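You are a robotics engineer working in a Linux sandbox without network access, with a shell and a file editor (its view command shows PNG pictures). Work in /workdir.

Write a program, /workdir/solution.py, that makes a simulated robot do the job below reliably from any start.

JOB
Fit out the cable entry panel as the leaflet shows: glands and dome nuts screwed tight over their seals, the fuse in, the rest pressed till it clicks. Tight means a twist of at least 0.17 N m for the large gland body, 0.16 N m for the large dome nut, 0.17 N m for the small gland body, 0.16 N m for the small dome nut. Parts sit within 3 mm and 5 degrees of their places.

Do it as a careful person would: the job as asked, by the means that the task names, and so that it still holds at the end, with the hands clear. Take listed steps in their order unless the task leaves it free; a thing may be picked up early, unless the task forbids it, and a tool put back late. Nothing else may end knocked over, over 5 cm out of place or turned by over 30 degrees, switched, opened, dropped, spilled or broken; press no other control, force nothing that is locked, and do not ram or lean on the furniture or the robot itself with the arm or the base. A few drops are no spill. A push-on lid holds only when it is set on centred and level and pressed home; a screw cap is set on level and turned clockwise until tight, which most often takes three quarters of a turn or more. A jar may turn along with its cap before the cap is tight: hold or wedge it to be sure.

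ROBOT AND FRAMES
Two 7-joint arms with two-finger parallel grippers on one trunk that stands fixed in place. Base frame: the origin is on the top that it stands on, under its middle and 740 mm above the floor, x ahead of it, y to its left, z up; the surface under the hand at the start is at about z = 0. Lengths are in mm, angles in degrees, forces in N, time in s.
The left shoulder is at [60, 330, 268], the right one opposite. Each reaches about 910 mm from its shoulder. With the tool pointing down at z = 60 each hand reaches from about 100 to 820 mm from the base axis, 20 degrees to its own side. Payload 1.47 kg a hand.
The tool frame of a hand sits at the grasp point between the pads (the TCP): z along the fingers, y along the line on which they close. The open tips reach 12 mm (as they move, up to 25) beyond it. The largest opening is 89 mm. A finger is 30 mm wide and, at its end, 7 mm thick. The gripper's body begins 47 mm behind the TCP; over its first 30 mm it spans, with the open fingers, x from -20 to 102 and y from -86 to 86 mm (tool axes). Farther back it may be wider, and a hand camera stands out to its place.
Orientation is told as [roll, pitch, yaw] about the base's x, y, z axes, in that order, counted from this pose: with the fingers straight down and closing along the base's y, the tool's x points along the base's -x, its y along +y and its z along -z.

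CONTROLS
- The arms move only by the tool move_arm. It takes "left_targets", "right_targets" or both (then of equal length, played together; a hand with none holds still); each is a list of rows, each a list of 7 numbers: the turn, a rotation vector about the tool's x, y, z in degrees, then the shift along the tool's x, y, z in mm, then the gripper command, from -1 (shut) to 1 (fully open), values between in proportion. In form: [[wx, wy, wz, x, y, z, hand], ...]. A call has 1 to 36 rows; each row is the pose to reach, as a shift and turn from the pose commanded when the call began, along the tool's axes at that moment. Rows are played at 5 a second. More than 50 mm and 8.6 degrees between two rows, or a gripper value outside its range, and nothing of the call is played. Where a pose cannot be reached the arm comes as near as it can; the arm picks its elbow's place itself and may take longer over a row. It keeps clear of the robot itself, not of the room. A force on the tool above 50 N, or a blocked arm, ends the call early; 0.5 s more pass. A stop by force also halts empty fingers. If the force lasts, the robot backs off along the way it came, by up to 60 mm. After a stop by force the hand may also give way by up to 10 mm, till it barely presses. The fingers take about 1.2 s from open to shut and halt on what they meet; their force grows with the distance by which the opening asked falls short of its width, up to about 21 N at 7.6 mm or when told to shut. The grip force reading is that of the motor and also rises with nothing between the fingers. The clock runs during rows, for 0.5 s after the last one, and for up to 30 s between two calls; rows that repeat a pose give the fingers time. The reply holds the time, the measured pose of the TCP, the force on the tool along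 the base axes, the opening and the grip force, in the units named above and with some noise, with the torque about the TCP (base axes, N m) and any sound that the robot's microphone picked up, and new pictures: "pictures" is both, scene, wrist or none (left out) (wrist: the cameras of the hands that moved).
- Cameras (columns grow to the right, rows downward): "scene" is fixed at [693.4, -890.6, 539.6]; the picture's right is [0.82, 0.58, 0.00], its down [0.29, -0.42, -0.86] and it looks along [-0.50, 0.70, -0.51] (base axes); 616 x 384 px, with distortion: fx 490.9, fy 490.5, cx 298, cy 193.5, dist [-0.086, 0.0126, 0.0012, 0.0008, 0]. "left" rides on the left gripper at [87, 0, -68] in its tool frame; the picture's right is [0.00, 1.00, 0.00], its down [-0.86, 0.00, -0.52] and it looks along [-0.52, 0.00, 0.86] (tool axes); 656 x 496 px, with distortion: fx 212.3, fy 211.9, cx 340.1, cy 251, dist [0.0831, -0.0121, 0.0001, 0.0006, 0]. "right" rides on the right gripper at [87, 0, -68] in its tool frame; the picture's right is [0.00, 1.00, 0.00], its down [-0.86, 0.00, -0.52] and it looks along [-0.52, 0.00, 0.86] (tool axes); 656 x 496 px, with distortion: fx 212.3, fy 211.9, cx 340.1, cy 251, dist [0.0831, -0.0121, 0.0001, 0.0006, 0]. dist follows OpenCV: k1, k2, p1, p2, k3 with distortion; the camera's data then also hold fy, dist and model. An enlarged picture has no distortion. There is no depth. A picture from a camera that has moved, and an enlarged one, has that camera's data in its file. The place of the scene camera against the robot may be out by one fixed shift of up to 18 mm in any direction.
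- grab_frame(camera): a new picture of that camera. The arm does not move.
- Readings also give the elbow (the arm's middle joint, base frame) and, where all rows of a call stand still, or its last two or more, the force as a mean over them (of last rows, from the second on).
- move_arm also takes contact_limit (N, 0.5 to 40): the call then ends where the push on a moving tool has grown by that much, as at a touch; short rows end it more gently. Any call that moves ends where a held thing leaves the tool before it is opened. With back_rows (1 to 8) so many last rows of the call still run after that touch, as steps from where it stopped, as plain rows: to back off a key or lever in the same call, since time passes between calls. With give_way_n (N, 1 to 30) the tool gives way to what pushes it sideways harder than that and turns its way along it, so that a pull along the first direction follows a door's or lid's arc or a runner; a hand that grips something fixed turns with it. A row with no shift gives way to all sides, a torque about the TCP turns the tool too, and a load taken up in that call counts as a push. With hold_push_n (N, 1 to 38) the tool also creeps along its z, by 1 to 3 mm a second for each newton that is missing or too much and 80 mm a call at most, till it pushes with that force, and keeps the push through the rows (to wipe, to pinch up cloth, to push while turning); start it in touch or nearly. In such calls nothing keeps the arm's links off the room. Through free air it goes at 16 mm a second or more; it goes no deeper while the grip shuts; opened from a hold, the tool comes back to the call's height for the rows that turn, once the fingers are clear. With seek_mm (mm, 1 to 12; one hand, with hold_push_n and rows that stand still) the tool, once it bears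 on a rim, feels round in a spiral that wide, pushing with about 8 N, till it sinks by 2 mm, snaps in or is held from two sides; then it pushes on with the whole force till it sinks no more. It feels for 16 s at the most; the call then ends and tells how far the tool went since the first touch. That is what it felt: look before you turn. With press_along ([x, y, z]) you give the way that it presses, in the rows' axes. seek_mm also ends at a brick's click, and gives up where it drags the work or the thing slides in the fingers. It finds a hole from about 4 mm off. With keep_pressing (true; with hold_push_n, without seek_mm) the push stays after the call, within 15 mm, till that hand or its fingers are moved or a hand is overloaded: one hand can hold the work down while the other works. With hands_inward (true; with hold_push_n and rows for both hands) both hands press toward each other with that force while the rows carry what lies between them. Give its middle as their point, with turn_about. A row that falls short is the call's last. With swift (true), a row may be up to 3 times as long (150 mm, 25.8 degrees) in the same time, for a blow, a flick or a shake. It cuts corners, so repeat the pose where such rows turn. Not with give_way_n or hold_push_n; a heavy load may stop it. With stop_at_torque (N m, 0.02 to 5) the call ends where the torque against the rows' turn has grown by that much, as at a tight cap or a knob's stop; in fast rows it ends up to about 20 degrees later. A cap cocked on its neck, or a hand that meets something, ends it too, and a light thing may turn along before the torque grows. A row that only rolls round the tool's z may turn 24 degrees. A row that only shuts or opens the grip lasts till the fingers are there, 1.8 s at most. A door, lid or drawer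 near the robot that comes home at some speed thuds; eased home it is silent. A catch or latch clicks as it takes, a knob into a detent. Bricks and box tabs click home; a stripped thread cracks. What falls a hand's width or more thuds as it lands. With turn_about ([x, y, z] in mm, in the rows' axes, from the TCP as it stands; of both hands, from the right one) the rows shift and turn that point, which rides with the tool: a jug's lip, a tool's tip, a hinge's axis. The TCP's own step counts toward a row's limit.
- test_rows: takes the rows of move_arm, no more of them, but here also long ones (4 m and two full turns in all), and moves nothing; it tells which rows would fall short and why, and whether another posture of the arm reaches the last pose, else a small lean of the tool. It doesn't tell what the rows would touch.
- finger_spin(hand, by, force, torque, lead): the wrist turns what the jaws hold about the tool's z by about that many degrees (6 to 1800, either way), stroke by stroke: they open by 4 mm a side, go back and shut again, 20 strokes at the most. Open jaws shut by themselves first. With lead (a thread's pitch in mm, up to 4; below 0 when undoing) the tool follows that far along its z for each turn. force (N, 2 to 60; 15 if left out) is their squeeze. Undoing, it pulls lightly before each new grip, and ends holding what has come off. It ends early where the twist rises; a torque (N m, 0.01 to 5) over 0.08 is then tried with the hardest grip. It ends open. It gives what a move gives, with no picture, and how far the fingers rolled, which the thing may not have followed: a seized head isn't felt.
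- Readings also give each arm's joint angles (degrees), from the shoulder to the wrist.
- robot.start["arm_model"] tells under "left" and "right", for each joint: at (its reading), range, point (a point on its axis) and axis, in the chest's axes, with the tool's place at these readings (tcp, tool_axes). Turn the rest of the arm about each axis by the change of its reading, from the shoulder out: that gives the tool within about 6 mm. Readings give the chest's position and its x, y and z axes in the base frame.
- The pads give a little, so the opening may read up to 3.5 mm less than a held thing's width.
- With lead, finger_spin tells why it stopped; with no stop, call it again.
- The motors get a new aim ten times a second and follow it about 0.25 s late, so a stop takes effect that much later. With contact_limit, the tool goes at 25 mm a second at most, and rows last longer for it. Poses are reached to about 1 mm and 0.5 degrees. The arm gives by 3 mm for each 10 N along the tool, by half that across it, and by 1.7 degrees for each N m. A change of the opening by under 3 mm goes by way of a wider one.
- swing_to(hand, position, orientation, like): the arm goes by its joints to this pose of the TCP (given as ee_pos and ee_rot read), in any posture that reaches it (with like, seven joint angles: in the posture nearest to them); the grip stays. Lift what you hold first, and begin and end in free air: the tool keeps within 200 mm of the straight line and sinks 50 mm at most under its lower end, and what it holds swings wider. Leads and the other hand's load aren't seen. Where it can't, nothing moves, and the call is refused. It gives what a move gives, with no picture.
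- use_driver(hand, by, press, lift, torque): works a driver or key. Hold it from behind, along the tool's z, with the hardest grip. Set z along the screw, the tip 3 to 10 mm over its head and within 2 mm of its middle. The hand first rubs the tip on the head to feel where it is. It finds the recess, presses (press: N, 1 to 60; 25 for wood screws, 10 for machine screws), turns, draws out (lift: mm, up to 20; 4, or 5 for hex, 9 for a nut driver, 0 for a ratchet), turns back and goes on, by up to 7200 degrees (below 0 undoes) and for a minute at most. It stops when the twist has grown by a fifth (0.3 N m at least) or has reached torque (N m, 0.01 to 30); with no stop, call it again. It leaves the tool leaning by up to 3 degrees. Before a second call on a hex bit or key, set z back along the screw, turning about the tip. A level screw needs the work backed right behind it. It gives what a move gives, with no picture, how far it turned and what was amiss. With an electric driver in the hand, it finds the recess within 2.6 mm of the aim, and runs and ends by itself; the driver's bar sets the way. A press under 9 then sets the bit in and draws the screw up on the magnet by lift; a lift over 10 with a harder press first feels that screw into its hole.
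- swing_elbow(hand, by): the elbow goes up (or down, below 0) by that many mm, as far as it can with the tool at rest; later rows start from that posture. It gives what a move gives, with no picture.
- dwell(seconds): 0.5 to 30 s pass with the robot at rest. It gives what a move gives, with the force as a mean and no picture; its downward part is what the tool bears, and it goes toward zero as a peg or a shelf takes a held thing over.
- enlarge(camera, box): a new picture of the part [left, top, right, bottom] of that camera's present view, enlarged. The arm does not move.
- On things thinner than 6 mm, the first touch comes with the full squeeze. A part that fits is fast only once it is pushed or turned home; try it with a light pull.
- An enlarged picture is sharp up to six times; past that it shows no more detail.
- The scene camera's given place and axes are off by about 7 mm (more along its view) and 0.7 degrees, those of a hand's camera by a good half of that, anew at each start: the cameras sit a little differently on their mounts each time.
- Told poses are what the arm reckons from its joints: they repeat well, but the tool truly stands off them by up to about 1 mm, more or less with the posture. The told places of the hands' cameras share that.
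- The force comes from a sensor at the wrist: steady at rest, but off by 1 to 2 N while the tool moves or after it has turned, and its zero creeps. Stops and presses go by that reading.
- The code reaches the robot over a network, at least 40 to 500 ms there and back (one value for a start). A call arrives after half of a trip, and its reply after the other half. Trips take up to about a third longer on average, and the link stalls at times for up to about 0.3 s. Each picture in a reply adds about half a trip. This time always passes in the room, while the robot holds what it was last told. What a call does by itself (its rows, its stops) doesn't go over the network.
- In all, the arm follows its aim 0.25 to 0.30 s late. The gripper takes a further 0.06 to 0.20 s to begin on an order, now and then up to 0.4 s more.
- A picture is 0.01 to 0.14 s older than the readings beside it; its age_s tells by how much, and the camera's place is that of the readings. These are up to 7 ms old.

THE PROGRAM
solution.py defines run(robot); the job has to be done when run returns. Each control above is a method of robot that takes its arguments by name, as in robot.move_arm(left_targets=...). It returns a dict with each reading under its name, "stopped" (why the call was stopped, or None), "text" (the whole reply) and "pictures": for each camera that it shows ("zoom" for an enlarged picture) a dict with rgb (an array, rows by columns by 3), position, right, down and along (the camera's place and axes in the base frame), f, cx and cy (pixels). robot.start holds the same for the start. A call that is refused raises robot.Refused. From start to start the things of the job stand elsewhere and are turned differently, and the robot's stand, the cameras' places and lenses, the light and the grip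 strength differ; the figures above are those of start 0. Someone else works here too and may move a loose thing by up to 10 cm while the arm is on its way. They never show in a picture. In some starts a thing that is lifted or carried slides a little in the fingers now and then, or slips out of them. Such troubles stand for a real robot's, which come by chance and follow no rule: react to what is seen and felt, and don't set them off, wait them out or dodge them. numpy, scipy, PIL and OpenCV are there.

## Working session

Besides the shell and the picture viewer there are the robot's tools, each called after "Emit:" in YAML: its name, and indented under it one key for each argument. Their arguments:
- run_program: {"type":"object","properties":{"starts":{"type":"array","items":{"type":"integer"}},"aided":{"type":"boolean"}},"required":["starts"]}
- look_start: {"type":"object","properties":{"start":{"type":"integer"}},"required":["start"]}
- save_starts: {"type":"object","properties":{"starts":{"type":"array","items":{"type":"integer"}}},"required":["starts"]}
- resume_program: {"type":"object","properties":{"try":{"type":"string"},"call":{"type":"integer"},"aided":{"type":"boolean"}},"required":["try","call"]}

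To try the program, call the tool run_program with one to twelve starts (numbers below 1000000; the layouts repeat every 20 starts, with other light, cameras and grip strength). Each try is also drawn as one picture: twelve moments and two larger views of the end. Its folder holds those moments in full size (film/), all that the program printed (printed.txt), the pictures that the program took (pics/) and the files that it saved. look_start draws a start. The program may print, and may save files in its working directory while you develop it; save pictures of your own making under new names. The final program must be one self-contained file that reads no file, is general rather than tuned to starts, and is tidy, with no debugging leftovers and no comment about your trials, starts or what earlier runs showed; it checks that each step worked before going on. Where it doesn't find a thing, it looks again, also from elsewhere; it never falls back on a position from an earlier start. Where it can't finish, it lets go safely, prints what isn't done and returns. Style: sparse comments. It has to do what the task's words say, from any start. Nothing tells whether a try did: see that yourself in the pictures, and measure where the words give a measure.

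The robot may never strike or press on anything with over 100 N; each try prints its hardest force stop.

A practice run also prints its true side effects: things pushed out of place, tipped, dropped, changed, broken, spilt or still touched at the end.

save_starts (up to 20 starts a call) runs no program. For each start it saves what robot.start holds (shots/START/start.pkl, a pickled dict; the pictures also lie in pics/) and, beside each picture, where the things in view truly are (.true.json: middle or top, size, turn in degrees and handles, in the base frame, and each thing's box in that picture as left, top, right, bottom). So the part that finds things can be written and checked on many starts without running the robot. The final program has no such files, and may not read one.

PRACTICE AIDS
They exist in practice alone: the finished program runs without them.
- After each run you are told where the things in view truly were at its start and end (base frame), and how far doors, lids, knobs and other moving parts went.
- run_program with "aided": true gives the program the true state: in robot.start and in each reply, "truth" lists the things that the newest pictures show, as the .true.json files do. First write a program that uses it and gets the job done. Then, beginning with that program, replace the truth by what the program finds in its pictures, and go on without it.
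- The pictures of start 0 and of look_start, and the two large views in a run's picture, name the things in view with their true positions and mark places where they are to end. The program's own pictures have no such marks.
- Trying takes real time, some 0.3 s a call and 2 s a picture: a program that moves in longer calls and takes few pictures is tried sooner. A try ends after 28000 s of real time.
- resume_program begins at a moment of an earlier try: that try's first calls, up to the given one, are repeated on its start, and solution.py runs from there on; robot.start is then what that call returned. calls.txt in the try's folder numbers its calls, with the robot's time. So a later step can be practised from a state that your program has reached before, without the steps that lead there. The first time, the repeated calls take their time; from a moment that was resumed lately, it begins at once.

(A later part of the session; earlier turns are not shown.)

```bash
cd /workdir; cat > solution.py <<'E'
import numpy as np
from PIL import Image
def run(robot):
    print(robot.start.get('truth'))
    for i,b in enumerate([[330,70,590,290],[370,80,470,180],[440,90,540,190],[490,100,590,200],[350,130,450,230],[420,150,520,250],[330,180,430,280],[410,200,520,300],[200,170,360,300]]):
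        r=robot.enlarge(camera='scene',box=b)
        p=r['pictures']['zoom']
        print({k:v for k,v in p.items() if k!='rgb'},p['rgb'].shape, r['text'])
        Image.fromarray(p['rgb']).save(f'z{i}.png')
E
```

```text
(no output)
```

Emit:
run_program:
  starts: [4]
  aided: true

```text
start 4: the program ran to its end; ended at 2 s after 9 calls; force stops 0; side effects: none; picture: runs/002_start4/film.png
truly, at the start (base frame, mm): red gland seal middle [124.0, -61.0, 11.0], turned -48.0 degrees; blue gland seal middle [79.0, 60.0, 11.0], turned -17.0 degrees; fuse middle [475.0, -161.0, 20.0], turned -42.0 degrees; large gland body middle [276.0, 0.0, 16.0], turned 1.0 degrees; large dome nut middle [235.0, 121.0, 11.0], turned -15.0 degrees; small gland body middle [116.0, 23.0, 16.0], turned -18.0 degrees; small dome nut middle [277.0, 192.0, 11.0], turned -26.0 degrees; mains inlet middle [461.0, -306.0, 14.0], turned 15.0 degrees; green indicator middle [504.0, -188.0, 22.0], turned -42.0 degrees; white grommet middle [469.0, -379.0, 9.0], turned -48.0 degrees; fuse holder middle [445.0, -135.0, 20.0], turned -42.0 degrees; fuse cap middle [397.0, -303.0, 7.0], turned -51.0 degrees; leaflet middle [591.0, 34.0, 133.0], turned -33.0 degrees; parts block middle [475.0, -161.0, 8.0], turned -42.0 degrees
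truly, at the end (base frame, mm): red gland seal middle [124.0, -61.0, 11.0], turned -48.0 degrees; blue gland seal middle [79.0, 60.0, 11.0], turned -17.0 degrees; fuse middle [475.0, -161.0, 20.0], turned -42.0 degrees; large gland body middle [276.0, 0.0, 16.0], turned 1.0 degrees; large dome nut middle [235.0, 121.0, 11.0], turned -15.0 degrees; small gland body middle [116.0, 23.0, 16.0], turned -18.0 degrees; small dome nut middle [277.0, 192.0, 11.0], turned -26.0 degrees; mains inlet middle [461.0, -306.0, 14.0], turned 15.0 degrees; green indicator middle [504.0, -188.0, 22.0], turned -42.0 degrees; white grommet middle [469.0, -379.0, 9.0], turned -48.0 degrees; fuse holder middle [445.0, -135.0, 20.0], turned -42.0 degrees; fuse cap middle [397.0, -303.0, 7.0], turned -51.0 degrees; leaflet middle [591.0, 34.0, 133.0], turned -33.0 degrees; parts block middle [475.0, -161.0, 8.0], turned -42.0 degrees
]), 'along': array([-0.3359,  0.8581, -0.3883]), 'f': 829.0, 'cx': 46.2, 'cy': 216.8, 'age_s': 0.121} (385, 616, 3) 1.69 times; it has an f, cx and cy of its own
{'position': array([ 648.9, -905.7,  451.4]), 'right': array([0.9312, 0.3645, 0.    ]), 'down': array([ 0.1415, -0.3615, -0.9216]), 'along': array([-0.3359,  0.8581, -0.3883]), 'f': 1854.7, 'cx': -158.1, 'cy': 436.0, 'age_s': 0.124} (385, 616, 3) 3.78 times; it has an f, cx and cy of its own
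{'position': array([ 648.9, -905.7,  451.4]), 'right': array([0.9312, 0.3645, 0.    ]), 'down': array([ 0.1415, -0.3615, -0.9216]), 'along': array([-0.3359,  0.8581, -0.3883]), 'f': 1838.8, 'cx': -424.2, 'cy': 398.4, 'age_s': 0.114} (385, 616, 3) 3.75 times; it has an f, cx and cy of its own
{'position': array([ 648.9, -905.7,  451.4]), 'right': array([0.9312, 0.3645, 0.    ]), 'down': array([ 0.1415, -0.3615, -0.9216]), 'along': array([-0.3359,  0.8581, -0.3883]), 'f': 1824.7, 'cx': -614.4, 'cy': 360.8, 'age_s': 0.128} (385, 616, 3) 3.72 times; it has an f, cx and cy of its own
{'position': array([ 648.9, -905.7,  451.4]), 'right': array([0.9312, 0.3645, 0.    ]), 'down': array([ 0.1415, -0.3615, -0.9216]), 'along': array([-0.3359,  0.8581, -0.3883]), 'f': 1870.8, 'cx': -83.4, 'cy': 244.6, 'age_s': 0.105} (385, 616, 3) 3.81 times; it has an f, cx and cy of its own
{'position': array([ 648.9, -905.7,  451.4]), 'right': array([0.9312, 0.3645, 0.    ]), 'down': array([ 0.1415, -0.3615, -0.9216]), 'along': array([-0.3359,  0.8581, -0.3883]), 'f': 1854.7, 'cx': -350.4, 'cy': 167.9, 'age_s': 0.108} (385, 616, 3) 3.78 times; it has an f, cx and cy of its own
{'position': array([ 648.9, -905.7,  451.4]), 'right': array([0.9312, 0.3645, 0.    ]), 'down': array([ 0.1415, -0.3615, -0.9216]), 'along': array([-0.3359,  0.8581, -0.3883]), 'f': 1874.1, 'cx': -7.0, 'cy': 51.9, 'age_s': 0.125} (385, 616, 3) 3.82 times; it has an f, cx and cy of its own
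{'position': array([ 648.9, -905.7,  451.4]), 'right': array([0.9312, 0.3645, 0.    ]), 'down': array([ 0.1415, -0.3615, -0.9216]), 'along': array([-0.3359,  0.8581, -0.3883]), 'f': 1849.8, 'cx': -330.6, 'cy': -24.6, 'age_s': 0.125} (385, 616, 3) 3.77 times; it has an f, cx and cy of its own
{'position': array([ 648.9, -905.7,  451.4]), 'right': array([0.9312, 0.3645, 0.    ]), 'down': array([ 0.1415, -0.3615, -0.9216]), 'along': array([-0.3359,  0.8581, -0.3883]), 'f': 1442.9, 'cx': 361.5, 'cy': 69.4, 'age_s': 0.115} (385, 616, 3) 2.94 times; it has an f, cx and cy of its own
```

```bash
cd /workdir; ls -R runs/002_start4 | head -60; head -c 3000 runs/002_start4/printed.txt; cat runs/002_start4/calls.txt; python3 -c "
from PIL import Image
W=Image.new('RGB',(616*3,385*3))
for i in range(9): W.paste(Image.open(f'runs/002_start4/z{i}.png'),((i%3)*616,(i//3)*385))
W.save('v/a.png')"
```

```text
runs/002_start4:
calls.txt
film
film.png
pics
printed.txt
solution.py
z0.png
z1.png
z2.png
z3.png
z4.png
z5.png
z6.png
z7.png
z8.png

runs/002_start4/film:
00_0s.png
01_0s.png
02_0s.png
03_0s.png
04_0s.png
05_0s.png
06_2s.png
07_2s.png
08_2s.png
09_2s.png
10_2s.png
11_2s.png

runs/002_start4/pics:
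000_left.json
000_left.png
000_right.json
000_right.png
000_scene.json
000_scene.png
001_zoom.json
001_zoom.png
002_zoom.json
002_zoom.png
003_zoom.json
003_zoom.png
004_zoom.json
004_zoom.png
005_zoom.json
005_zoom.png
006_zoom.json
006_zoom.png
007_zoom.json
007_zoom.png
008_zoom.json
008_zoom.png
009_zoom.json
009_zoom.png
[{'name': 'red gland seal', 'centre': [124.0, -61.0, 11.0], 'size': [25.0, 25.0, 22.0], 'yaw': -48.0, 'tilt': 0, 'foot_top_z': [0.0, 22.0]}, {'name': 'blue gland seal', 'centre': [79.0, 60.0, 11.0], 'size': [18.0, 18.0, 22.0], 'yaw': -17.0, 'tilt': 0, 'foot_top_z': [0.0, 22.0]}, {'name': 'fuse', 'centre': [475.0, -161.0, 20.0], 'size': [6.0, 6.0, 32.0], 'yaw': -42.0, 'tilt': 0, 'foot_top_z': [4.0, 36.0]}, {'name': 'large gland body', 'centre': [276.0, 0.0, 16.0], 'size': [43.0, 37.0, 31.0], 'yaw': 1.0, 'tilt': 0, 'foot_top_z': [0.0, 31.0]}, {'name': 'large dome nut', 'centre': [235.0, 121.0, 11.0], 'size': [43.0, 37.0, 21.0], 'yaw': -15.0, 'tilt': 0, 'foot_top_z': [0.0, 21.0]}, {'name': 'small gland body', 'centre': [116.0, 23.0, 16.0], 'size': [35.0, 30.0, 31.0], 'yaw': -18.0, 'tilt': 0, 'foot_top_z': [0.0, 31.0]}, {'name': 'small dome nut', 'centre': [277.0, 192.0, 11.0], 'size': [35.0, 30.0, 21.0], 'yaw': -26.0, 'tilt': 0, 'foot_top_z': [0.0, 21.0]}, {'name': 'mains inlet', 'centre': [461.0, -306.0, 14.0], 'size': [36.0, 28.0, 27.0], 'yaw': 15.0, 'tilt': 0, 'foot_top_z': [0.0, 27.0]}, {'name': 'green indicator', 'centre': [504.0, -188.0, 22.0], 'size': [22.0, 22.0, 36.0], 'yaw': -42.0, 'tilt': 0, 'foot_top_z': [4.0, 40.0]}, {'name': 'white grommet', 'centre': [469.0, -379.0, 9.0], 'size': [30.0, 30.0, 17.0], 'yaw': -48.0, 'tilt': 0, 'foot_top_z': [0.0, 17.0]}, {'name': 'fuse holder', 'centre': [445.0, -135.0, 20.0], 'size': [20.0, 20.0, 31.0], 'yaw':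 -42.0, 'tilt': 0, 'foot_top_z': [4.0, 35.0]}, {'name': 'fuse cap', 'centre': [397.0, -303.0, 7.0], 'size': [16.0, 16.0, 14.0], 'yaw': -51.0, 'tilt': 0, 'foot_top_z': [0.0, 14.0]}, {'name': 'leaflet', 'centre': [591.0, 34.0, 133.0], 'size': [420.0, 193.0, 265.0], 'yaw': -33.0, 'tilt': 0, 'foot_top_z': [0.0, 265.0]}, {'name': 'parts block', 'centre': [475.0, -161.0, 8.0], 'size': [120.0, 40.0, 16.0], 'yaw': -42.0, 'tilt': 0, 'foot_top_z': [0.0, 16.0]}]
{'position': array([ 648.9, -905.7,  451.4]), 'right': array([0.9312, 0.3645, 0.    ]), 'down': array([ 0.1415, -0.3615, -0.9216]), 'along': array([-0.3359,  0.8581, -0.3883]), 'f': 829.0, 'cx': 46.2, 'cy': 216.8, 'age_s': 0.121} (385, 616, 3) 1.69 times; it has an f, cx and cy of its own
{'position': array([ 648.9, -905.7,  451.4]), 'right': array([0.9312, 0.3645, 0.    ]), 'down': array([ 0.1415, -0.3615, -0.9216]), 'along': array([-0.3359,  0.8581, -0.3883]), 'f': 1854.7, 'cx': -158.1, 'cy': 436.0, 'age_s': 0.124} (385, 616, 3) 3.78 times; it has an f, cx and cy of its own
{'position': array([ 648.9, -905.7,  451.4]), 'right': array([0.9312, 0.3645, 0.    ]), 'down': array([ 0.1415, -0.3615, -0.9216]), 'along': array([-0.3359,  0.8581, -0.3883]), 'f': 1838.8, 'cx': -424.2, 'cy': 398.4, 'age_s': 0.114} (385, 616, 3) 3.75 times; it has an f, cx and cy of its own
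{'position': array([ 648.9, -905.7,  451.4]), 'right': array([0.9312, 0.3645, 0.    ]), 'down': array([ 0.1415, -0.3615, -0.9216]), 'along': array([-0.3359,  0.8581, -0.3883]), 'f': 1824.7, '1 0.1 s enlarge
2 0.4 s enlarge
3 0.7 s enlarge
4 0.9 s enlarge
5 1.2 s enlarge
6 1.5 s enlarge
7 1.8 s enlarge
8 2.1 s enlarge
9 2.4 s enlarge
```

View /workdir/v/a.png

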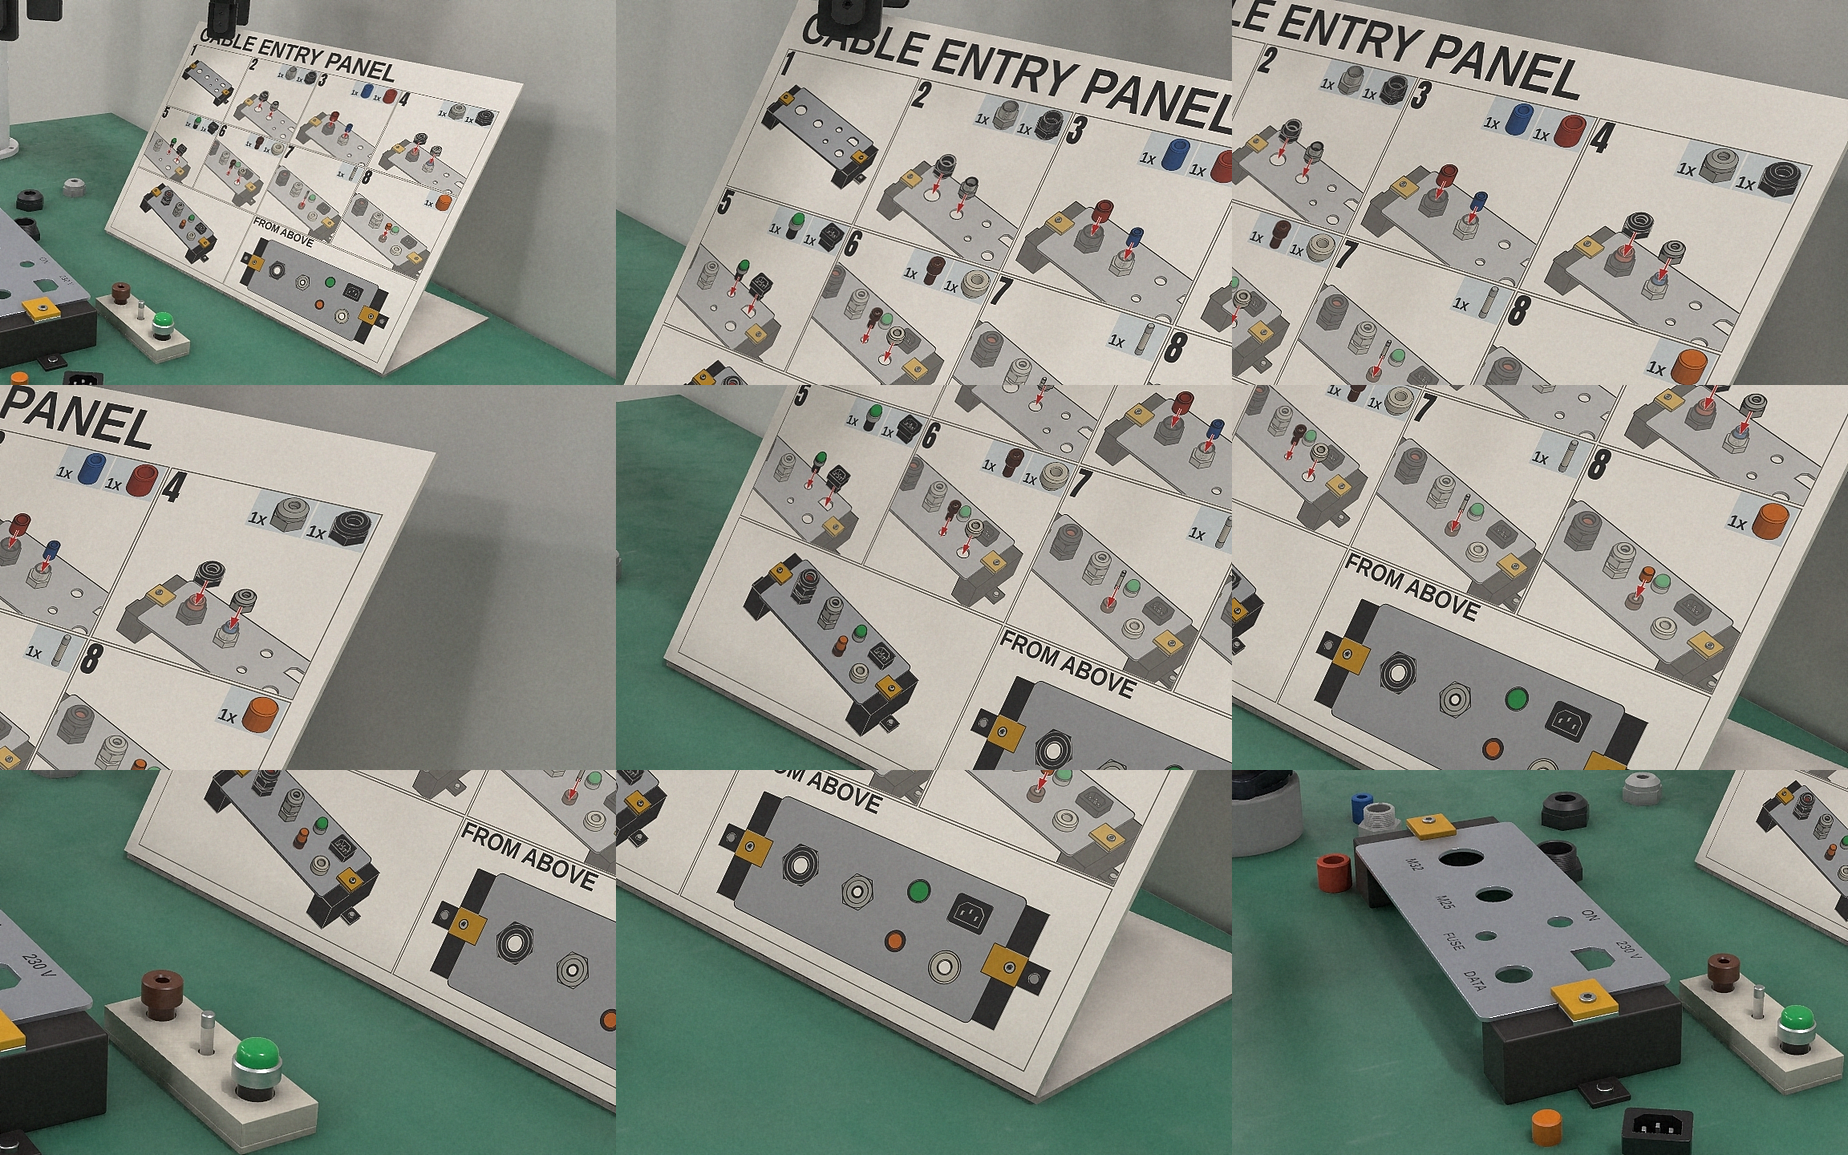

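```bash
cd /workdir; mkdir -p dev; cat > dev/lib0.py <<'E'
import numpy as np, pickle, time
from PIL import Image
from scipy.spatial.transform import Rotation as Rot
R0=np.diag([-1.,1,-1])
def rot(rpy): return Rot.from_euler('xyz',rpy,degrees=True).as_matrix()@R0
class Bot:
    def __init__(s,robot):
        s.r=robot; s.last=robot.start; s.grip={'left':1.,'right':1.}; s.log=[]
        s.truth={}
        s.upd(robot.start)
    def upd(s,r):
        for t in r.get('truth') or []: s.truth[t['name']]=t
        if 'left_ee_pos' in r: s.last=r
        return r
    def pose(s,h): return np.array(s.last[h+'_ee_pos']),rot(s.last[h+'_ee_rot'])
    def rows(s,h,p,R,g=None,step=35,astep=8):
        p0,Ra=s.pose(h)
        d=Ra.T@(np.array(p)-p0); w=Rot.from_matrix(Ra.T@R).as_rotvec(degrees=True)
        n=max(1,int(np.ceil(max(np.linalg.norm(d)/step,np.linalg.norm(w)/astep))))
        if g is not None: s.grip[h]=g
        return [[*map(float,w*k/n),*map(float,d*k/n),s.grip[h]] for k in range(1,n+1)]
    def go(s,h,p,rpy=None,g=None,step=35,R=None,**kw):
        if R is None: R=rot(rpy) if rpy is not None else s.pose(h)[1]
        rows=s.rows(h,p,R,g,step)
        if len(rows)>36: rows=[rows[int(i)] for i in np.linspace(len(rows)/36-1,len(rows)-1,36)]
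        r=s.upd(s.r.move_arm(**{h+'_targets':rows},**kw))
        s.say(h,'go',np.round(p,1),r)
        return r
    def call(s,h,name,**kw):
        r=s.upd(getattr(s.r,name)(**kw)); s.say(h,name,{k:v for k,v in kw.items() if 'targets' not in k},r); return r
    def say(s,h,a,b,r):
        extra=[l for l in r['text'].split('\n') if not l.startswith(('left_','right_','t:','chest'))]
        print(a,b,'-> t',r['t'],r[h+'_ee_pos'],r[h+'_ee_rot'],'F',r[h+'_contact_force'],'M',r[h+'_moment'],'o',r[h+'_opening'],r[h+'_finger_force'],'q7',r[h+'_joint angles'][6],r['stopped'],extra,flush=True)
    def frame(s,c):
        r=s.upd(s.r.grab_frame(camera=c)); return r['pictures'][c]
    def zoom(s,c,cam,P,z=6):
        u=project(cam,np.array([P]))[0]
        H,W=cam['rgb'].shape[:2]
        w,hh=W/z/2,H/z/2
        u=np.clip(u,[w,hh],[W-w,H-hh])
        r=s.upd(s.r.enlarge(camera=c,box=[float(x) for x in (u[0]-w,u[1]-hh,u[0]+w,u[1]+hh)]))
        return r['pictures']['zoom']
def project(c,P):
    q=(np.asarray(P,float)-c['position'])@np.array([c['right'],c['down'],c['along']]).T
    x,y=q[:,0]/q[:,2],q[:,1]/q[:,2]
    k1,k2,p1,p2,k3=c.get('dist',[0]*5)
    r2=x*x+y*y; k=1+k1*r2+k2*r2*r2+k3*r2**3
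    xd=x*k+2*p1*x*y+p2*(r2+2*x*x); yd=y*k+p1*(r2+2*y*y)+2*p2*x*y
    return np.stack([c['f']*xd+c['cx'],c.get('fy',c['f'])*yd+c['cy']],1)
E
cat dev/lib0.py > solution.py; cat >> solution.py <<'E'
def run(robot):
    b=Bot(robot)
    sc=robot.start['pictures']['scene']
    T=b.truth
    for n in ['large gland body','small gland body','red gland seal','blue gland seal','large dome nut','small dome nut','mains inlet','white grommet','fuse cap','parts block']:
        b.zoom('scene',sc,T[n]['centre'])
    b.zoom('scene',sc,[0,0,100],2.5)
    print(b.r.test_rows(left_targets=[[0,0,0,-50,0,250,1]])['text'])
    t=time.time()
    r=b.go('left',[400,350,200],[0,0,-90],pictures='both')
    print(r['text']); print(r.keys(),time.time()-t)
    b.zoom('scene',sc,[400,350,260],2.2)
    r=b.go('left',[400,350,200],[0,0,-40],g=-0.5,pictures='both')
    b.zoom('scene',sc,[400,350,260],2.2)
    b.zoom('scene',sc,[400,350,220],6)
    r=b.go('left',[400,350,200],[0,0,-130],g=-1,pictures='both')
    b.zoom('scene',sc,[400,350,260],2.2)
    b.zoom('scene',sc,[400,350,220],6)
E
```

```text
(no output)
```

Emit:
run_program:
  starts: [10]
  aided: true

```text
start 10: the program ran to its end; ended at 11 s after 20 calls; force stops 0; side effects: none; picture: runs/003_start10/film.png
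truly, at the start (base frame, mm): red gland seal middle [442.0, 122.0, 11.0], turned -152.0 degrees; blue gland seal middle [474.0, 359.0, 11.0], turned -150.0 degrees; fuse middle [268.0, -44.0, 20.0], turned -156.0 degrees; large gland body middle [293.0, 322.0, 16.0], turned -117.0 degrees; large dome nut middle [473.0, 199.0, 11.0], turned -79.0 degrees; small gland body middle [461.0, 302.0, 16.0], turned -128.0 degrees; small dome nut middle [575.0, 349.0, 11.0], turned -87.0 degrees; mains inlet middle [141.0, 28.0, 14.0], turned -74.0 degrees; green indicator middle [231.0, -60.0, 22.0], turned -156.0 degrees; white grommet middle [182.0, -159.0, 9.0], turned -104.0 degrees; fuse holder middle [304.0, -28.0, 20.0], turned -156.0 degrees; fuse cap middle [170.0, -80.0, 7.0], turned -158.0 degrees; leaflet middle [561.0, -20.0, 133.0], turned -126.0 degrees; parts block middle [268.0, -44.0, 8.0], turned -156.0 degrees
truly, at the end (base frame, mm): red gland seal middle [442.0, 122.0, 11.0], turned -152.0 degrees; blue gland seal middle [474.0, 359.0, 11.0], turned -150.0 degrees; fuse middle [268.0, -44.0, 20.0], turned -156.0 degrees; large gland body middle [293.0, 322.0, 16.0], turned -117.0 degrees; large dome nut middle [473.0, 199.0, 11.0], turned -79.0 degrees; small gland body middle [461.0, 302.0, 16.0], turned -128.0 degrees; small dome nut middle [575.0, 349.0, 11.0], turned -87.0 degrees; mains inlet middle [141.0, 28.0, 14.0], turned -74.0 degrees; green indicator middle [231.0, -60.0, 22.0], turned -156.0 degrees; white grommet middle [182.0, -159.0, 9.0], turned -104.0 degrees; fuse holder middle [304.0, -28.0, 20.0], turned -156.0 degrees; fuse cap middle [170.0, -80.0, 7.0], turned -158.0 degrees; leaflet middle [561.0, -20.0, 133.0], turned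 -126.0 degrees; parts block middle [268.0, -44.0, 8.0], turned -156.0 degrees
every row is in reach
go [400 350 200] -> t 5.1 [400.5, 349.7, 199.9] [0.1, 0.1, -90.0] F [-0.6, 0.0, 0.5] M [0.01, -0.07, 0.01] o 88.8 0.1 q7 77.0 None ["left joints allow a turn about the tool's z of: [270.0, -140.0]"]
t: 5.1
left_ee_pos: [400.5, 349.7, 199.9]
left_ee_rot: [0.1, 0.1, -90.0]
left_contact_force: [-0.6, 0.0, 0.5]
left_moment: [0.01, -0.07, 0.01]
left_opening: 88.8
left_finger_force: 0.1
left_joint angles: [-28.5, -25.7, 23.4, 144.5, 11.3, 59.7, 77.0]
left_elbow: [-3.0, 272.0, 553.0]
right_ee_pos: [493.6, -26.9, 358.7]
right_ee_rot: [0.0, 0.0, 0.1]
right_contact_force: [-0.1, 0.0, 0.0]
right_moment: [0.01, -0.01, 0.0]
right_opening: 88.8
right_finger_force: 0.1
right_joint angles: [18.1, 11.4, 19.6, 82.1, -3.8, 87.1, -142.5]
right_elbow: [156.1, -280.1, 545.1]
left joints allow a turn about the tool's z of: [270.0, -140.0]
chest position: [-0.1, 0.2, 268.0]
chest axes: [[1.0, 0.0, 0.0], [0.0, 1.0, 0.0], [0.0, 0.0, 1.0]]
dict_keys(['stopped', 'text', 't', 'left_ee_pos', 'left_ee_rot', 'left_contact_force', 'left_moment', 'left_opening', 'left_finger_force', 'left_joint angles', 'left_elbow', 'right_ee_pos', 'right_ee_rot', 'right_contact_force', 'right_moment', 'right_opening', 'right_finger_force', 'right_joint angles', 'right_elbow', "left joints allow a turn about the tool's z of", 'chest position', 'chest axes', 'truth', 'pictures']) 4.463643550872803
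go [400 350 200] -> t 7.4 [400.0, 350.6, 200.4] [0.0, 0.1, -39.8] F [-0.4, -0.1, -0.3] M [0.02, -0.06, 0.01] o 22.4 0.1 q7 123.1 None ["left joints allow a turn about the tool's z of: [320.0, -90.0]"]
go [400 350 200] -> t 10.9 [400.0, 349.6, 199.9] [0.0, 0.0, -130.3] F [-0.4, 0.3, 0.1] M [-0.03, -0.05, 0.02] o 0.0 20.7 q7 39.6 None ["left joints allow a turn about the tool's z of: [280.0, -180.0]"]
```

```bash
cd /workdir; cat > dev/mont.py <<'E'
import sys,glob
from PIL import Image, ImageDraw
def mont(files,out='v/a.png',cols=3,scale=1.0):
    ims=[Image.open(f).convert('RGB') for f in files]
    w=int(max(i.width for i in ims)*scale); h=int(max(i.height for i in ims)*scale)
    rows=(len(ims)+cols-1)//cols
    W=Image.new('RGB',(w*cols,h*rows))
    for k,(im,f) in enumerate(zip(ims,files)):
        im=im.resize((int(im.width*scale),int(im.height*scale)),Image.LANCZOS)
        ImageDraw.Draw(im).text((3,3),f.split('/')[-1][:-4],fill=(255,255,0))
        W.paste(im,((k%cols)*w,(k//cols)*h))
    W.save('/workdir/'+out)
if __name__=='__main__':
    mont(sys.argv[3:],cols=int(sys.argv[1]),scale=float(sys.argv[2]))
E
ls runs/003_start10/pics/*.png | xargs -n1 basename | tr '\n' ' '; python3 dev/mont.py 3 1 runs/003_start10/pics/0{01,02,03,04,05,06,07,08,09,10,11}_zoom.png; cp v/a.png v/b.png;  python3 dev/mont.py 3 1 $(ls runs/003_start10/pics/*.png | tail -n +15 | grep -v -e scene -e right)
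```

```text
000_left.png 000_right.png 000_scene.png 001_zoom.png 002_zoom.png 003_zoom.png 004_zoom.png 005_zoom.png 006_zoom.png 007_zoom.png 008_zoom.png 009_zoom.png 010_zoom.png 011_zoom.png 013_left.png 013_scene.png 014_zoom.png 015_left.png 015_scene.png 016_zoom.png 017_zoom.png 018_left.png 018_scene.png 019_zoom.png 020_zoom.png 
```

View /workdir/v/b.png

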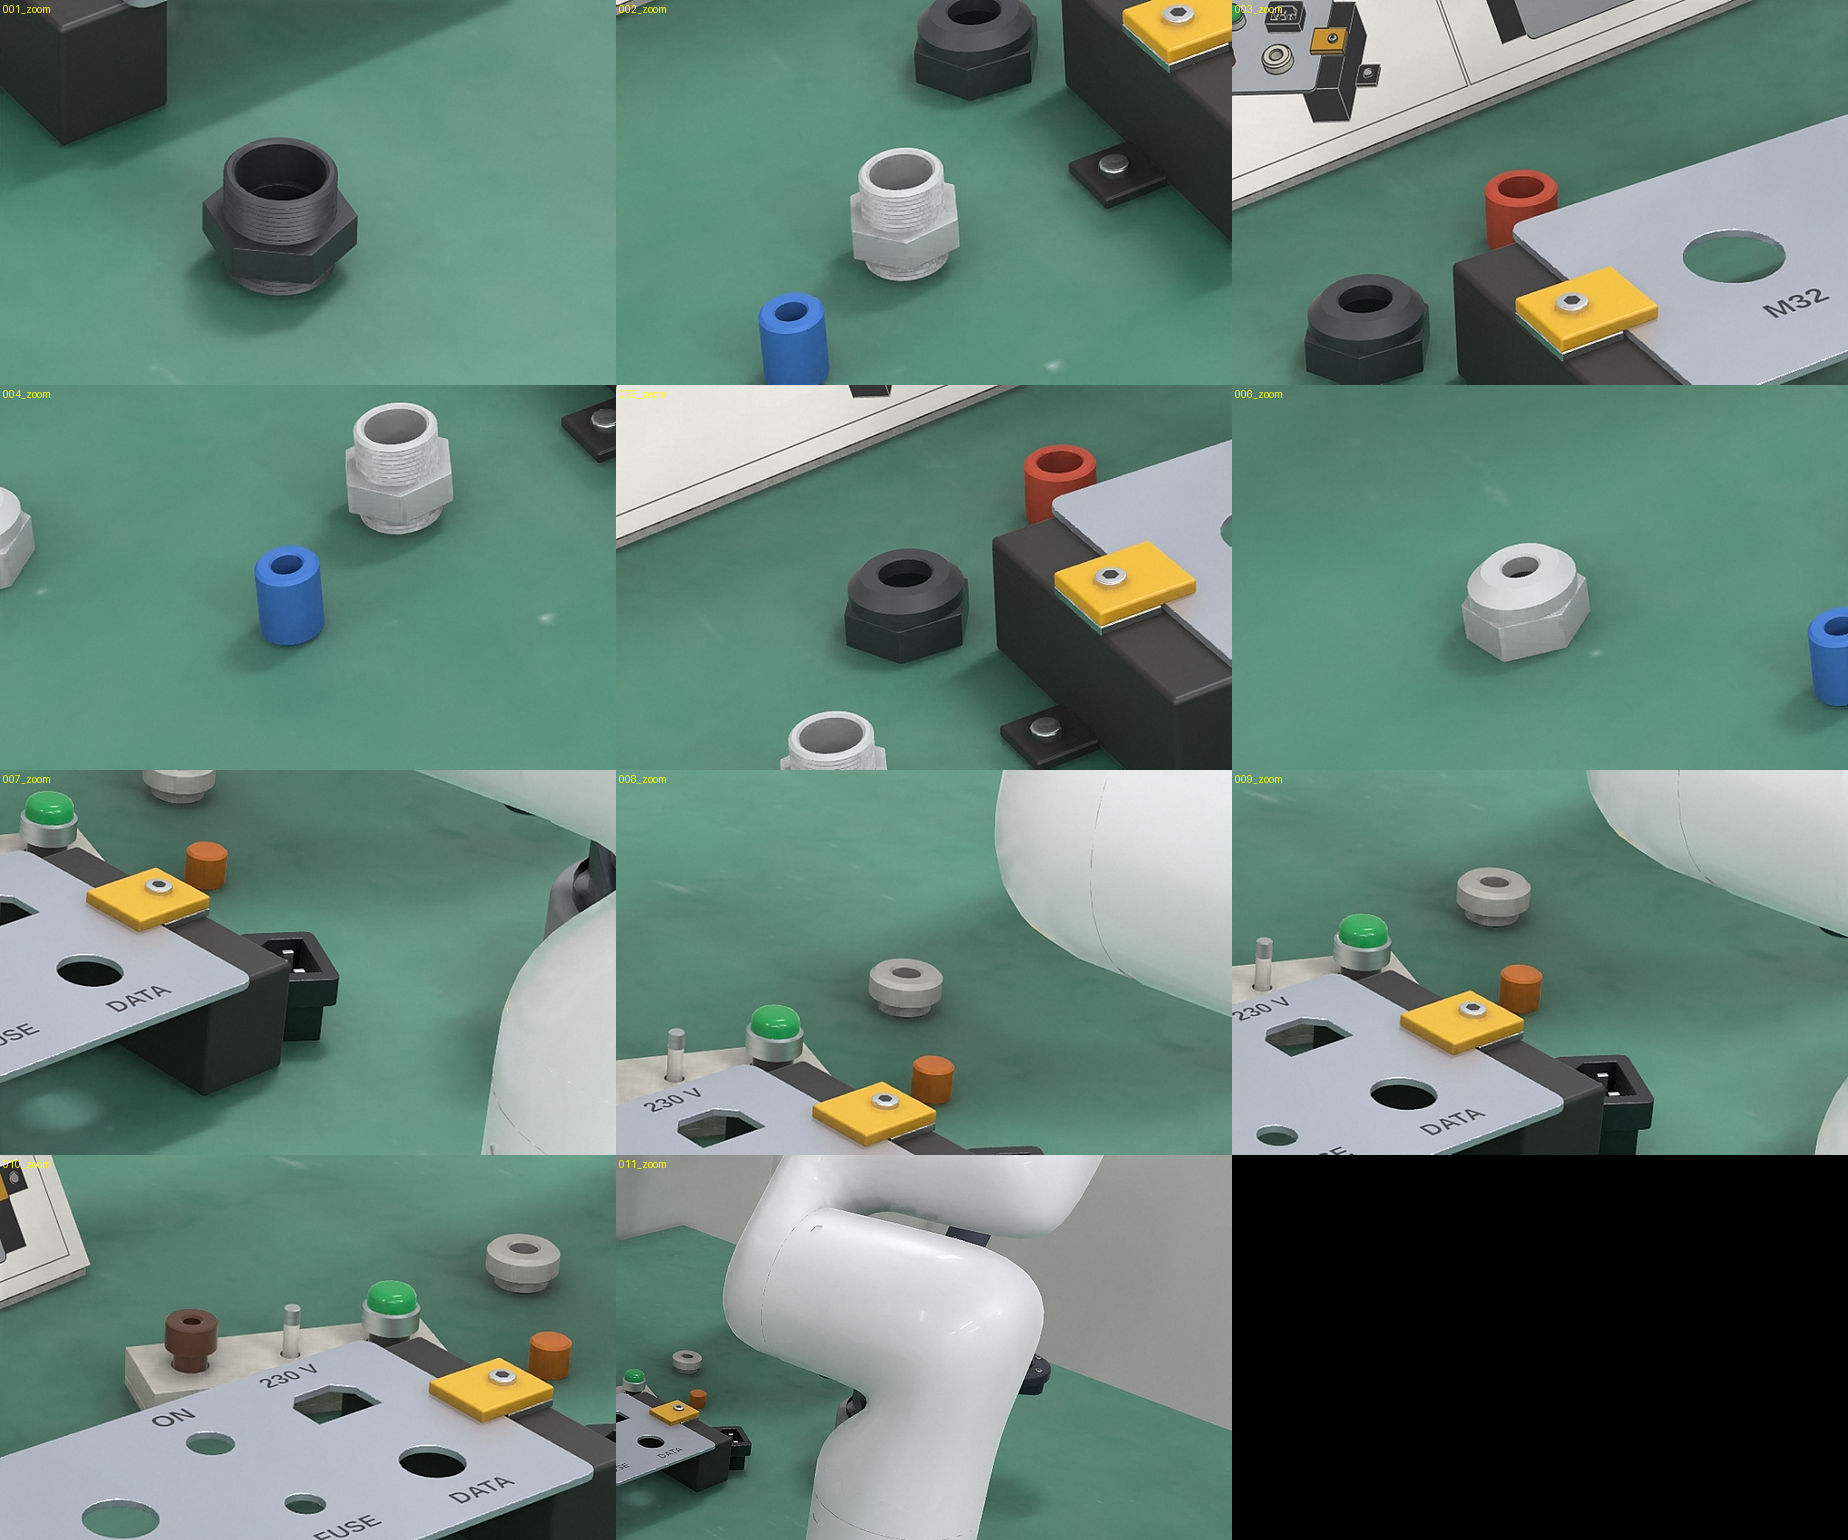

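View /workdir/v/a.png

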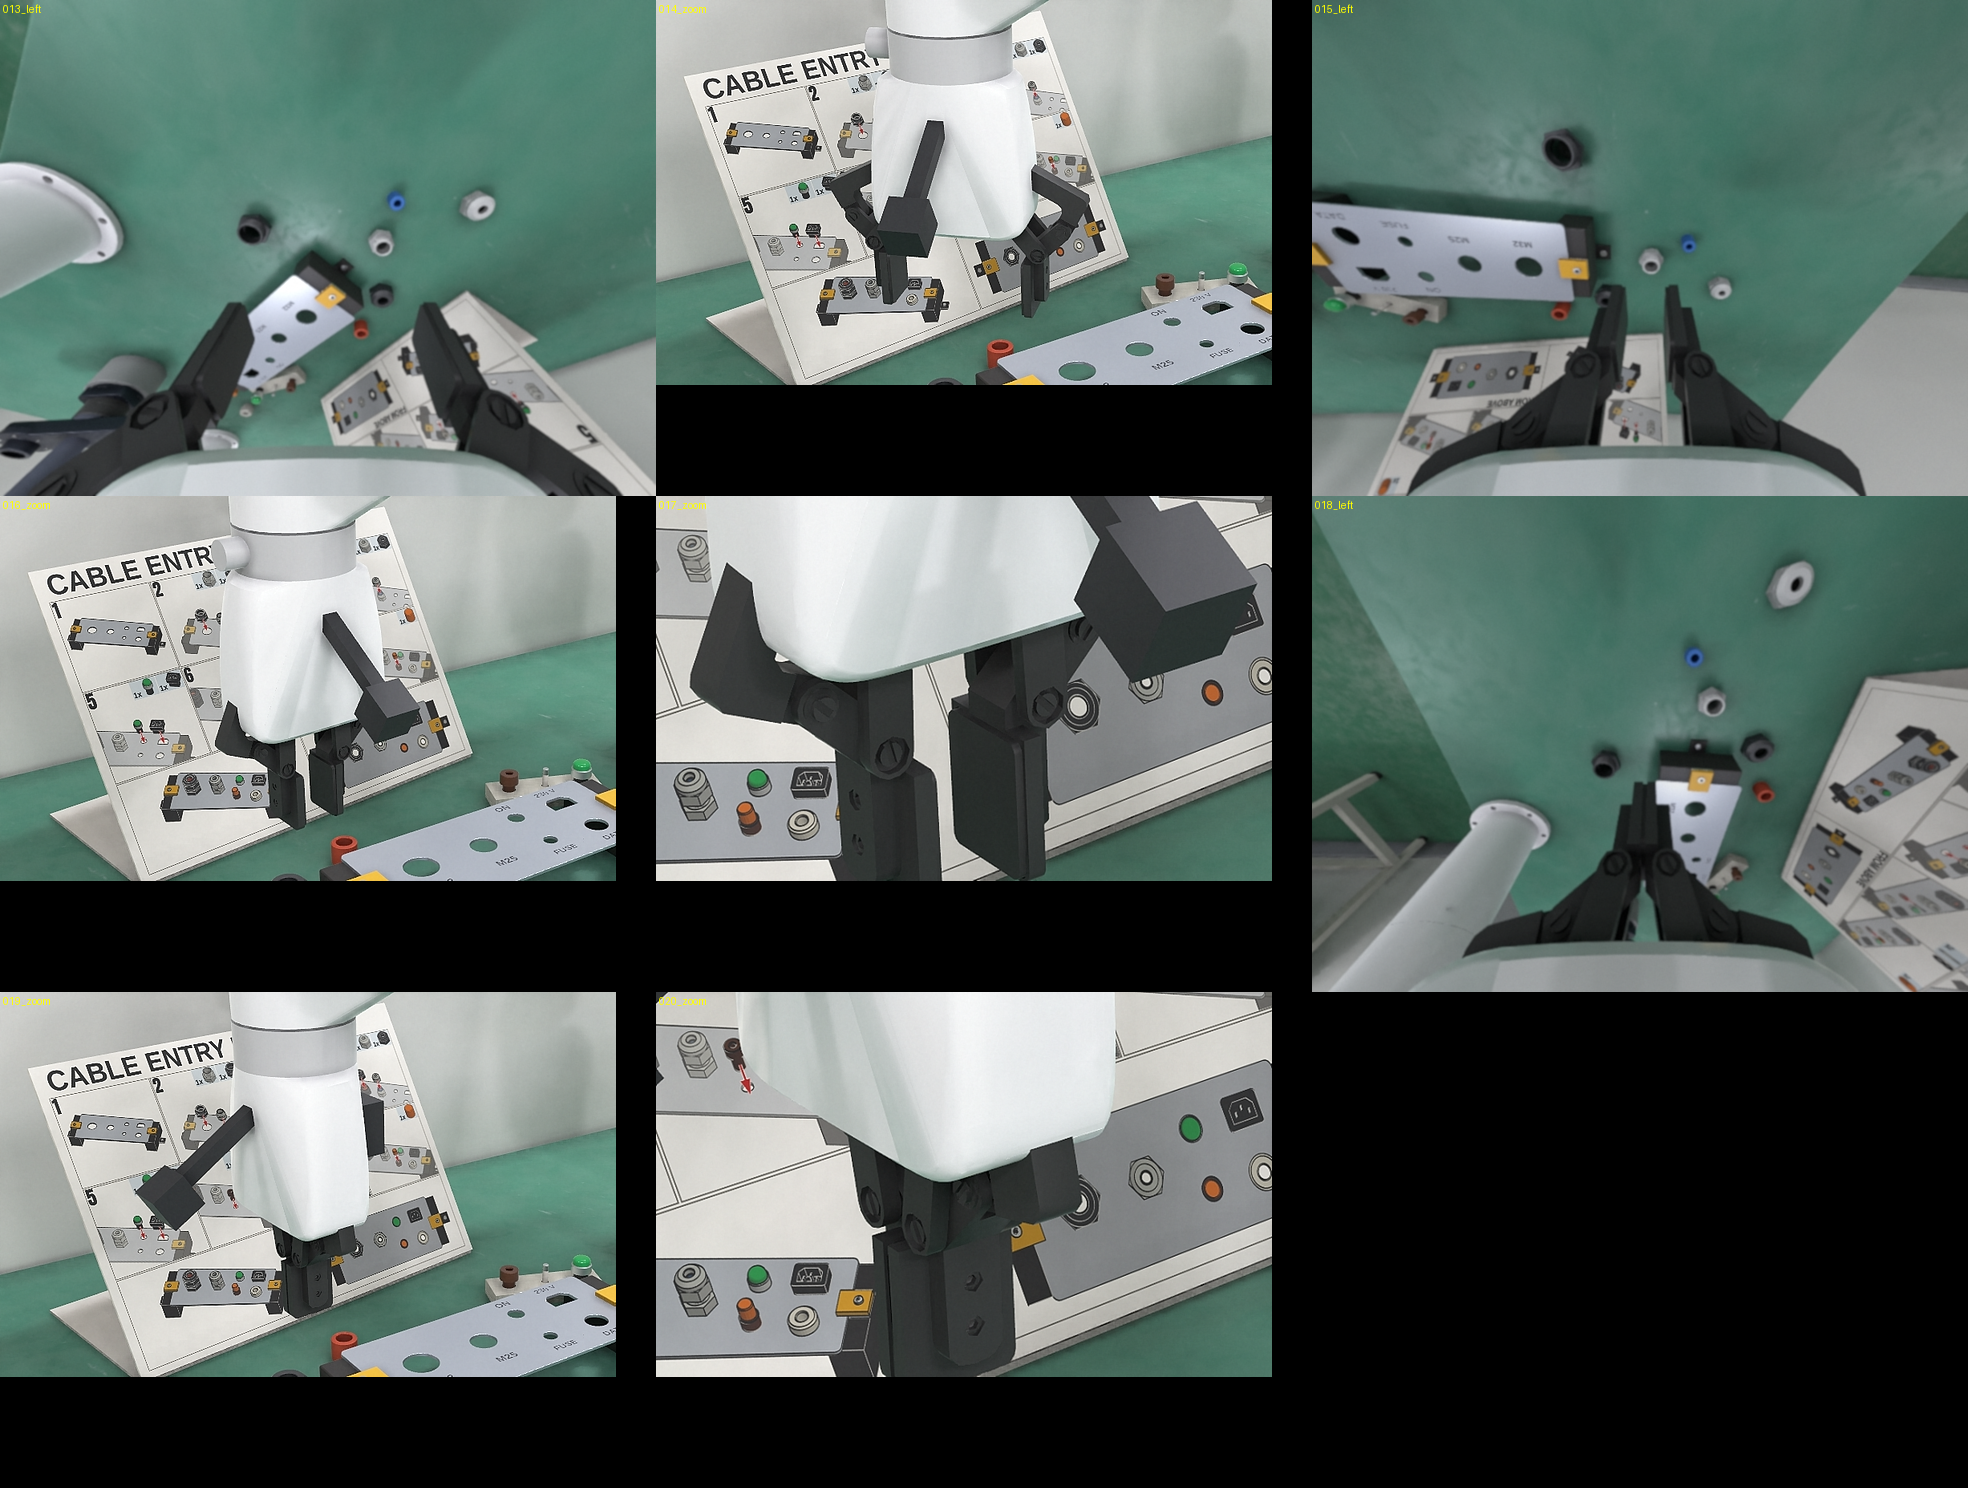

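```bash
cd /workdir
cat dev/lib0.py > solution.py; cat >> solution.py <<'E'
def run(robot):
    b=Bot(robot)
    b.go('right',[330,-330,330],[0,0,0],pictures='none')
    C=np.array([300,110,45.]); ax=np.array([np.cos(np.radians(-126)),np.sin(np.radians(-126)),0])
    out=[]
    for yaw,s,z in [(-36,0,250),(-36,-60,130),(-36,70,130),(10,0,200),(-90,0,200),(-126,70,130),(-126,-60,130),(-170,0,200),(144,0,200)]:
        R=rot([0,0,yaw]); p=C+ax*s-R[:,0]*40; p[2]=z
        r=b.go('left',p,R=R,pictures='wrist')
        cam=r['pictures']['left']
        zc=b.zoom('left',cam,C+ax*s,1.8 if z<150 else 2.0)
        out.append((b.pose('left'),cam,zc,b.last['left_joint angles']))
    b.go('left',[300,200,250],[0,0,-90],pictures='none')
    pickle.dump(out,open('views.pkl','wb'))
E
```

```text
(no output)
```

Emit:
run_program:
  starts: [10]

```text
start 10: the program ran to its end; ended at 27 s after 20 calls; force stops 0; side effects: none; picture: runs/004_start10/film.png
truly, at the start (base frame, mm): red gland seal middle [442.0, 122.0, 11.0], turned -152.0 degrees; blue gland seal middle [474.0, 359.0, 11.0], turned -150.0 degrees; fuse middle [268.0, -44.0, 20.0], turned -156.0 degrees; large gland body middle [293.0, 322.0, 16.0], turned -117.0 degrees; large dome nut middle [473.0, 199.0, 11.0], turned -79.0 degrees; small gland body middle [461.0, 302.0, 16.0], turned -128.0 degrees; small dome nut middle [575.0, 349.0, 11.0], turned -87.0 degrees; mains inlet middle [141.0, 28.0, 14.0], turned -74.0 degrees; green indicator middle [231.0, -60.0, 22.0], turned -156.0 degrees; white grommet middle [182.0, -159.0, 9.0], turned -104.0 degrees; fuse holder middle [304.0, -28.0, 20.0], turned -156.0 degrees; fuse cap middle [170.0, -80.0, 7.0], turned -158.0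 degrees; leaflet middle [561.0, -20.0, 133.0], turned -126.0 degrees; parts block middle [268.0, -44.0, 8.0], turned -156.0 degrees
truly, at the end (base frame, mm): red gland seal middle [442.0, 122.0, 11.0], turned -152.0 degrees; blue gland seal middle [474.0, 359.0, 11.0], turned -150.0 degrees; fuse middle [268.0, -44.0, 20.0], turned -156.0 degrees; large gland body middle [293.0, 322.0, 16.0], turned -117.0 degrees; large dome nut middle [473.0, 199.0, 11.0], turned -79.0 degrees; small gland body middle [461.0, 302.0, 16.0], turned -128.0 degrees; small dome nut middle [575.0, 349.0, 11.0], turned -87.0 degrees; mains inlet middle [141.0, 28.0, 14.0], turned -74.0 degrees; green indicator middle [231.0, -60.0, 22.0], turned -156.0 degrees; white grommet middle [182.0, -159.0, 9.0], turned -104.0 degrees; fuse holder middle [304.0, -28.0, 20.0], turned -156.0 degrees; fuse cap middle [170.0, -80.0, 7.0], turned -158.0 degrees; parts block middle [268.0, -44.0, 8.0], turned -156.0 degrees; leaflet middle [561.0, -20.0, 133.0], turned -126.0 degrees
go [ 330 -330  330] -> t 3.4 [330.6, -330.4, 329.5] [0.0, 0.0, 0.1] F [0.2, 0.0, 0.4] M [0.01, 0.01, -0.01] o 88.8 0.0 q7 -170.9 None ["right joints allow a turn about the tool's z of: [360.0, -90.0]"]
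go [332.4  86.5 250. ] -> t 6.1 [332.4, 86.4, 249.8] [0.1, 0.2, -36.0] F [-0.3, 0.5, 0.3] M [-0.06, -0.07, 0.01] o 88.8 0.1 q7 151.7 None ["left joints allow a turn about the tool's z of: [360.0, -30.0]"]
go [367.6 135.  130. ] -> t 7.8 [367.5, 134.3, 130.2] [-0.2, -0.1, -36.0] F [0.1, 0.2, 0.3] M [-0.01, 0.03, 0.0] o 88.8 0.0 q7 142.7 None ["left joints allow a turn about the tool's z of: [350.0, -40.0]"]
go [291.2  29.9 130. ] -> t 9.5 [291.3, 30.0, 129.9] [0.0, -0.4, -36.0] F [-0.4, -0.1, 0.0] M [0.02, -0.04, 0.01] o 88.8 0.0 q7 158.3 None ["left joints allow a turn about the tool's z of: [360.0, -20.0]"]
go [339.4 116.9 200. ] -> t 11.6 [337.7, 111.9, 196.5] [0.1, 0.1, 7.6] F [-0.1, 0.0, 0.0] M [0.0, -0.02, -0.01] o 88.8 0.1 q7 175.4 None ["left hand out of reach, approached as far as the arm can: row 6 (row 6: the arm would meet the robot's body; short by 6.0 mm and 2.0 degrees)", "left joints allow a turn about the tool's z of: [360.0, 0.0]"]
go [300.  70. 200.] -> t 15.0 [299.7, 69.8, 199.7] [-0.1, 0.2, -90.2] F [-0.3, 0.1, 0.4] M [0.0, -0.03, 0.01] o 88.8 0.1 q7 94.4 None ["left joints allow a turn about the tool's z of: [310.0, -60.0]"]
go [235.3  21.  130. ] -> t 17.0 [235.3, 21.6, 129.6] [0.1, -0.2, -126.1] F [-0.5, -0.1, 0.5] M [0.03, -0.08, 0.02] o 88.8 0.1 q7 70.2 None ["left joints allow a turn about the tool's z of: [280.0, -110.0]"]
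go [311.8 126.2 130. ] -> t 18.7 [310.9, 126.3, 131.0] [0.1, 0.2, -126.0] F [-0.3, 0.3, 0.1] M [-0.03, -0.06, 0.02] o 88.8 0.1 q7 52.8 None ["left joints allow a turn about the tool's z of: [260.0, -130.0]"]
go [260.6 103.1 200. ] -> t 20.8 [261.7, 102.8, 199.7] [0.1, -0.2, -169.6] F [-0.3, -0.4, 0.4] M [0.06, -0.04, 0.02] o 88.8 0.1 q7 22.4 None ["left joints allow a turn about the tool's z of: [300.0, -120.0]"]
go [267.6 133.5 200. ] -> t 22.9 [267.5, 133.4, 200.5] [0.0, 0.0, 143.9] F [-0.3, -0.1, 0.4] M [0.03, -0.04, 0.02] o 88.8 0.1 q7 -20.5 None ["left joints allow a turn about the tool's z of: [250.0, -170.0]"]
go [300 200 250] -> t 26.9 [300.3, 199.7, 249.7] [0.3, 0.3, -89.9] F [-0.2, 0.3, 0.2] M [-0.03, -0.03, 0.01] o 88.8 0.0 q7 75.8 None ["left joints allow a turn about the tool's z of: [360.0, -50.0]"]
```

```bash
cd /workdir; python3 dev/mont.py 3 1 runs/004_start10/pics/*_zoom.png
```

```text
(no output)
```

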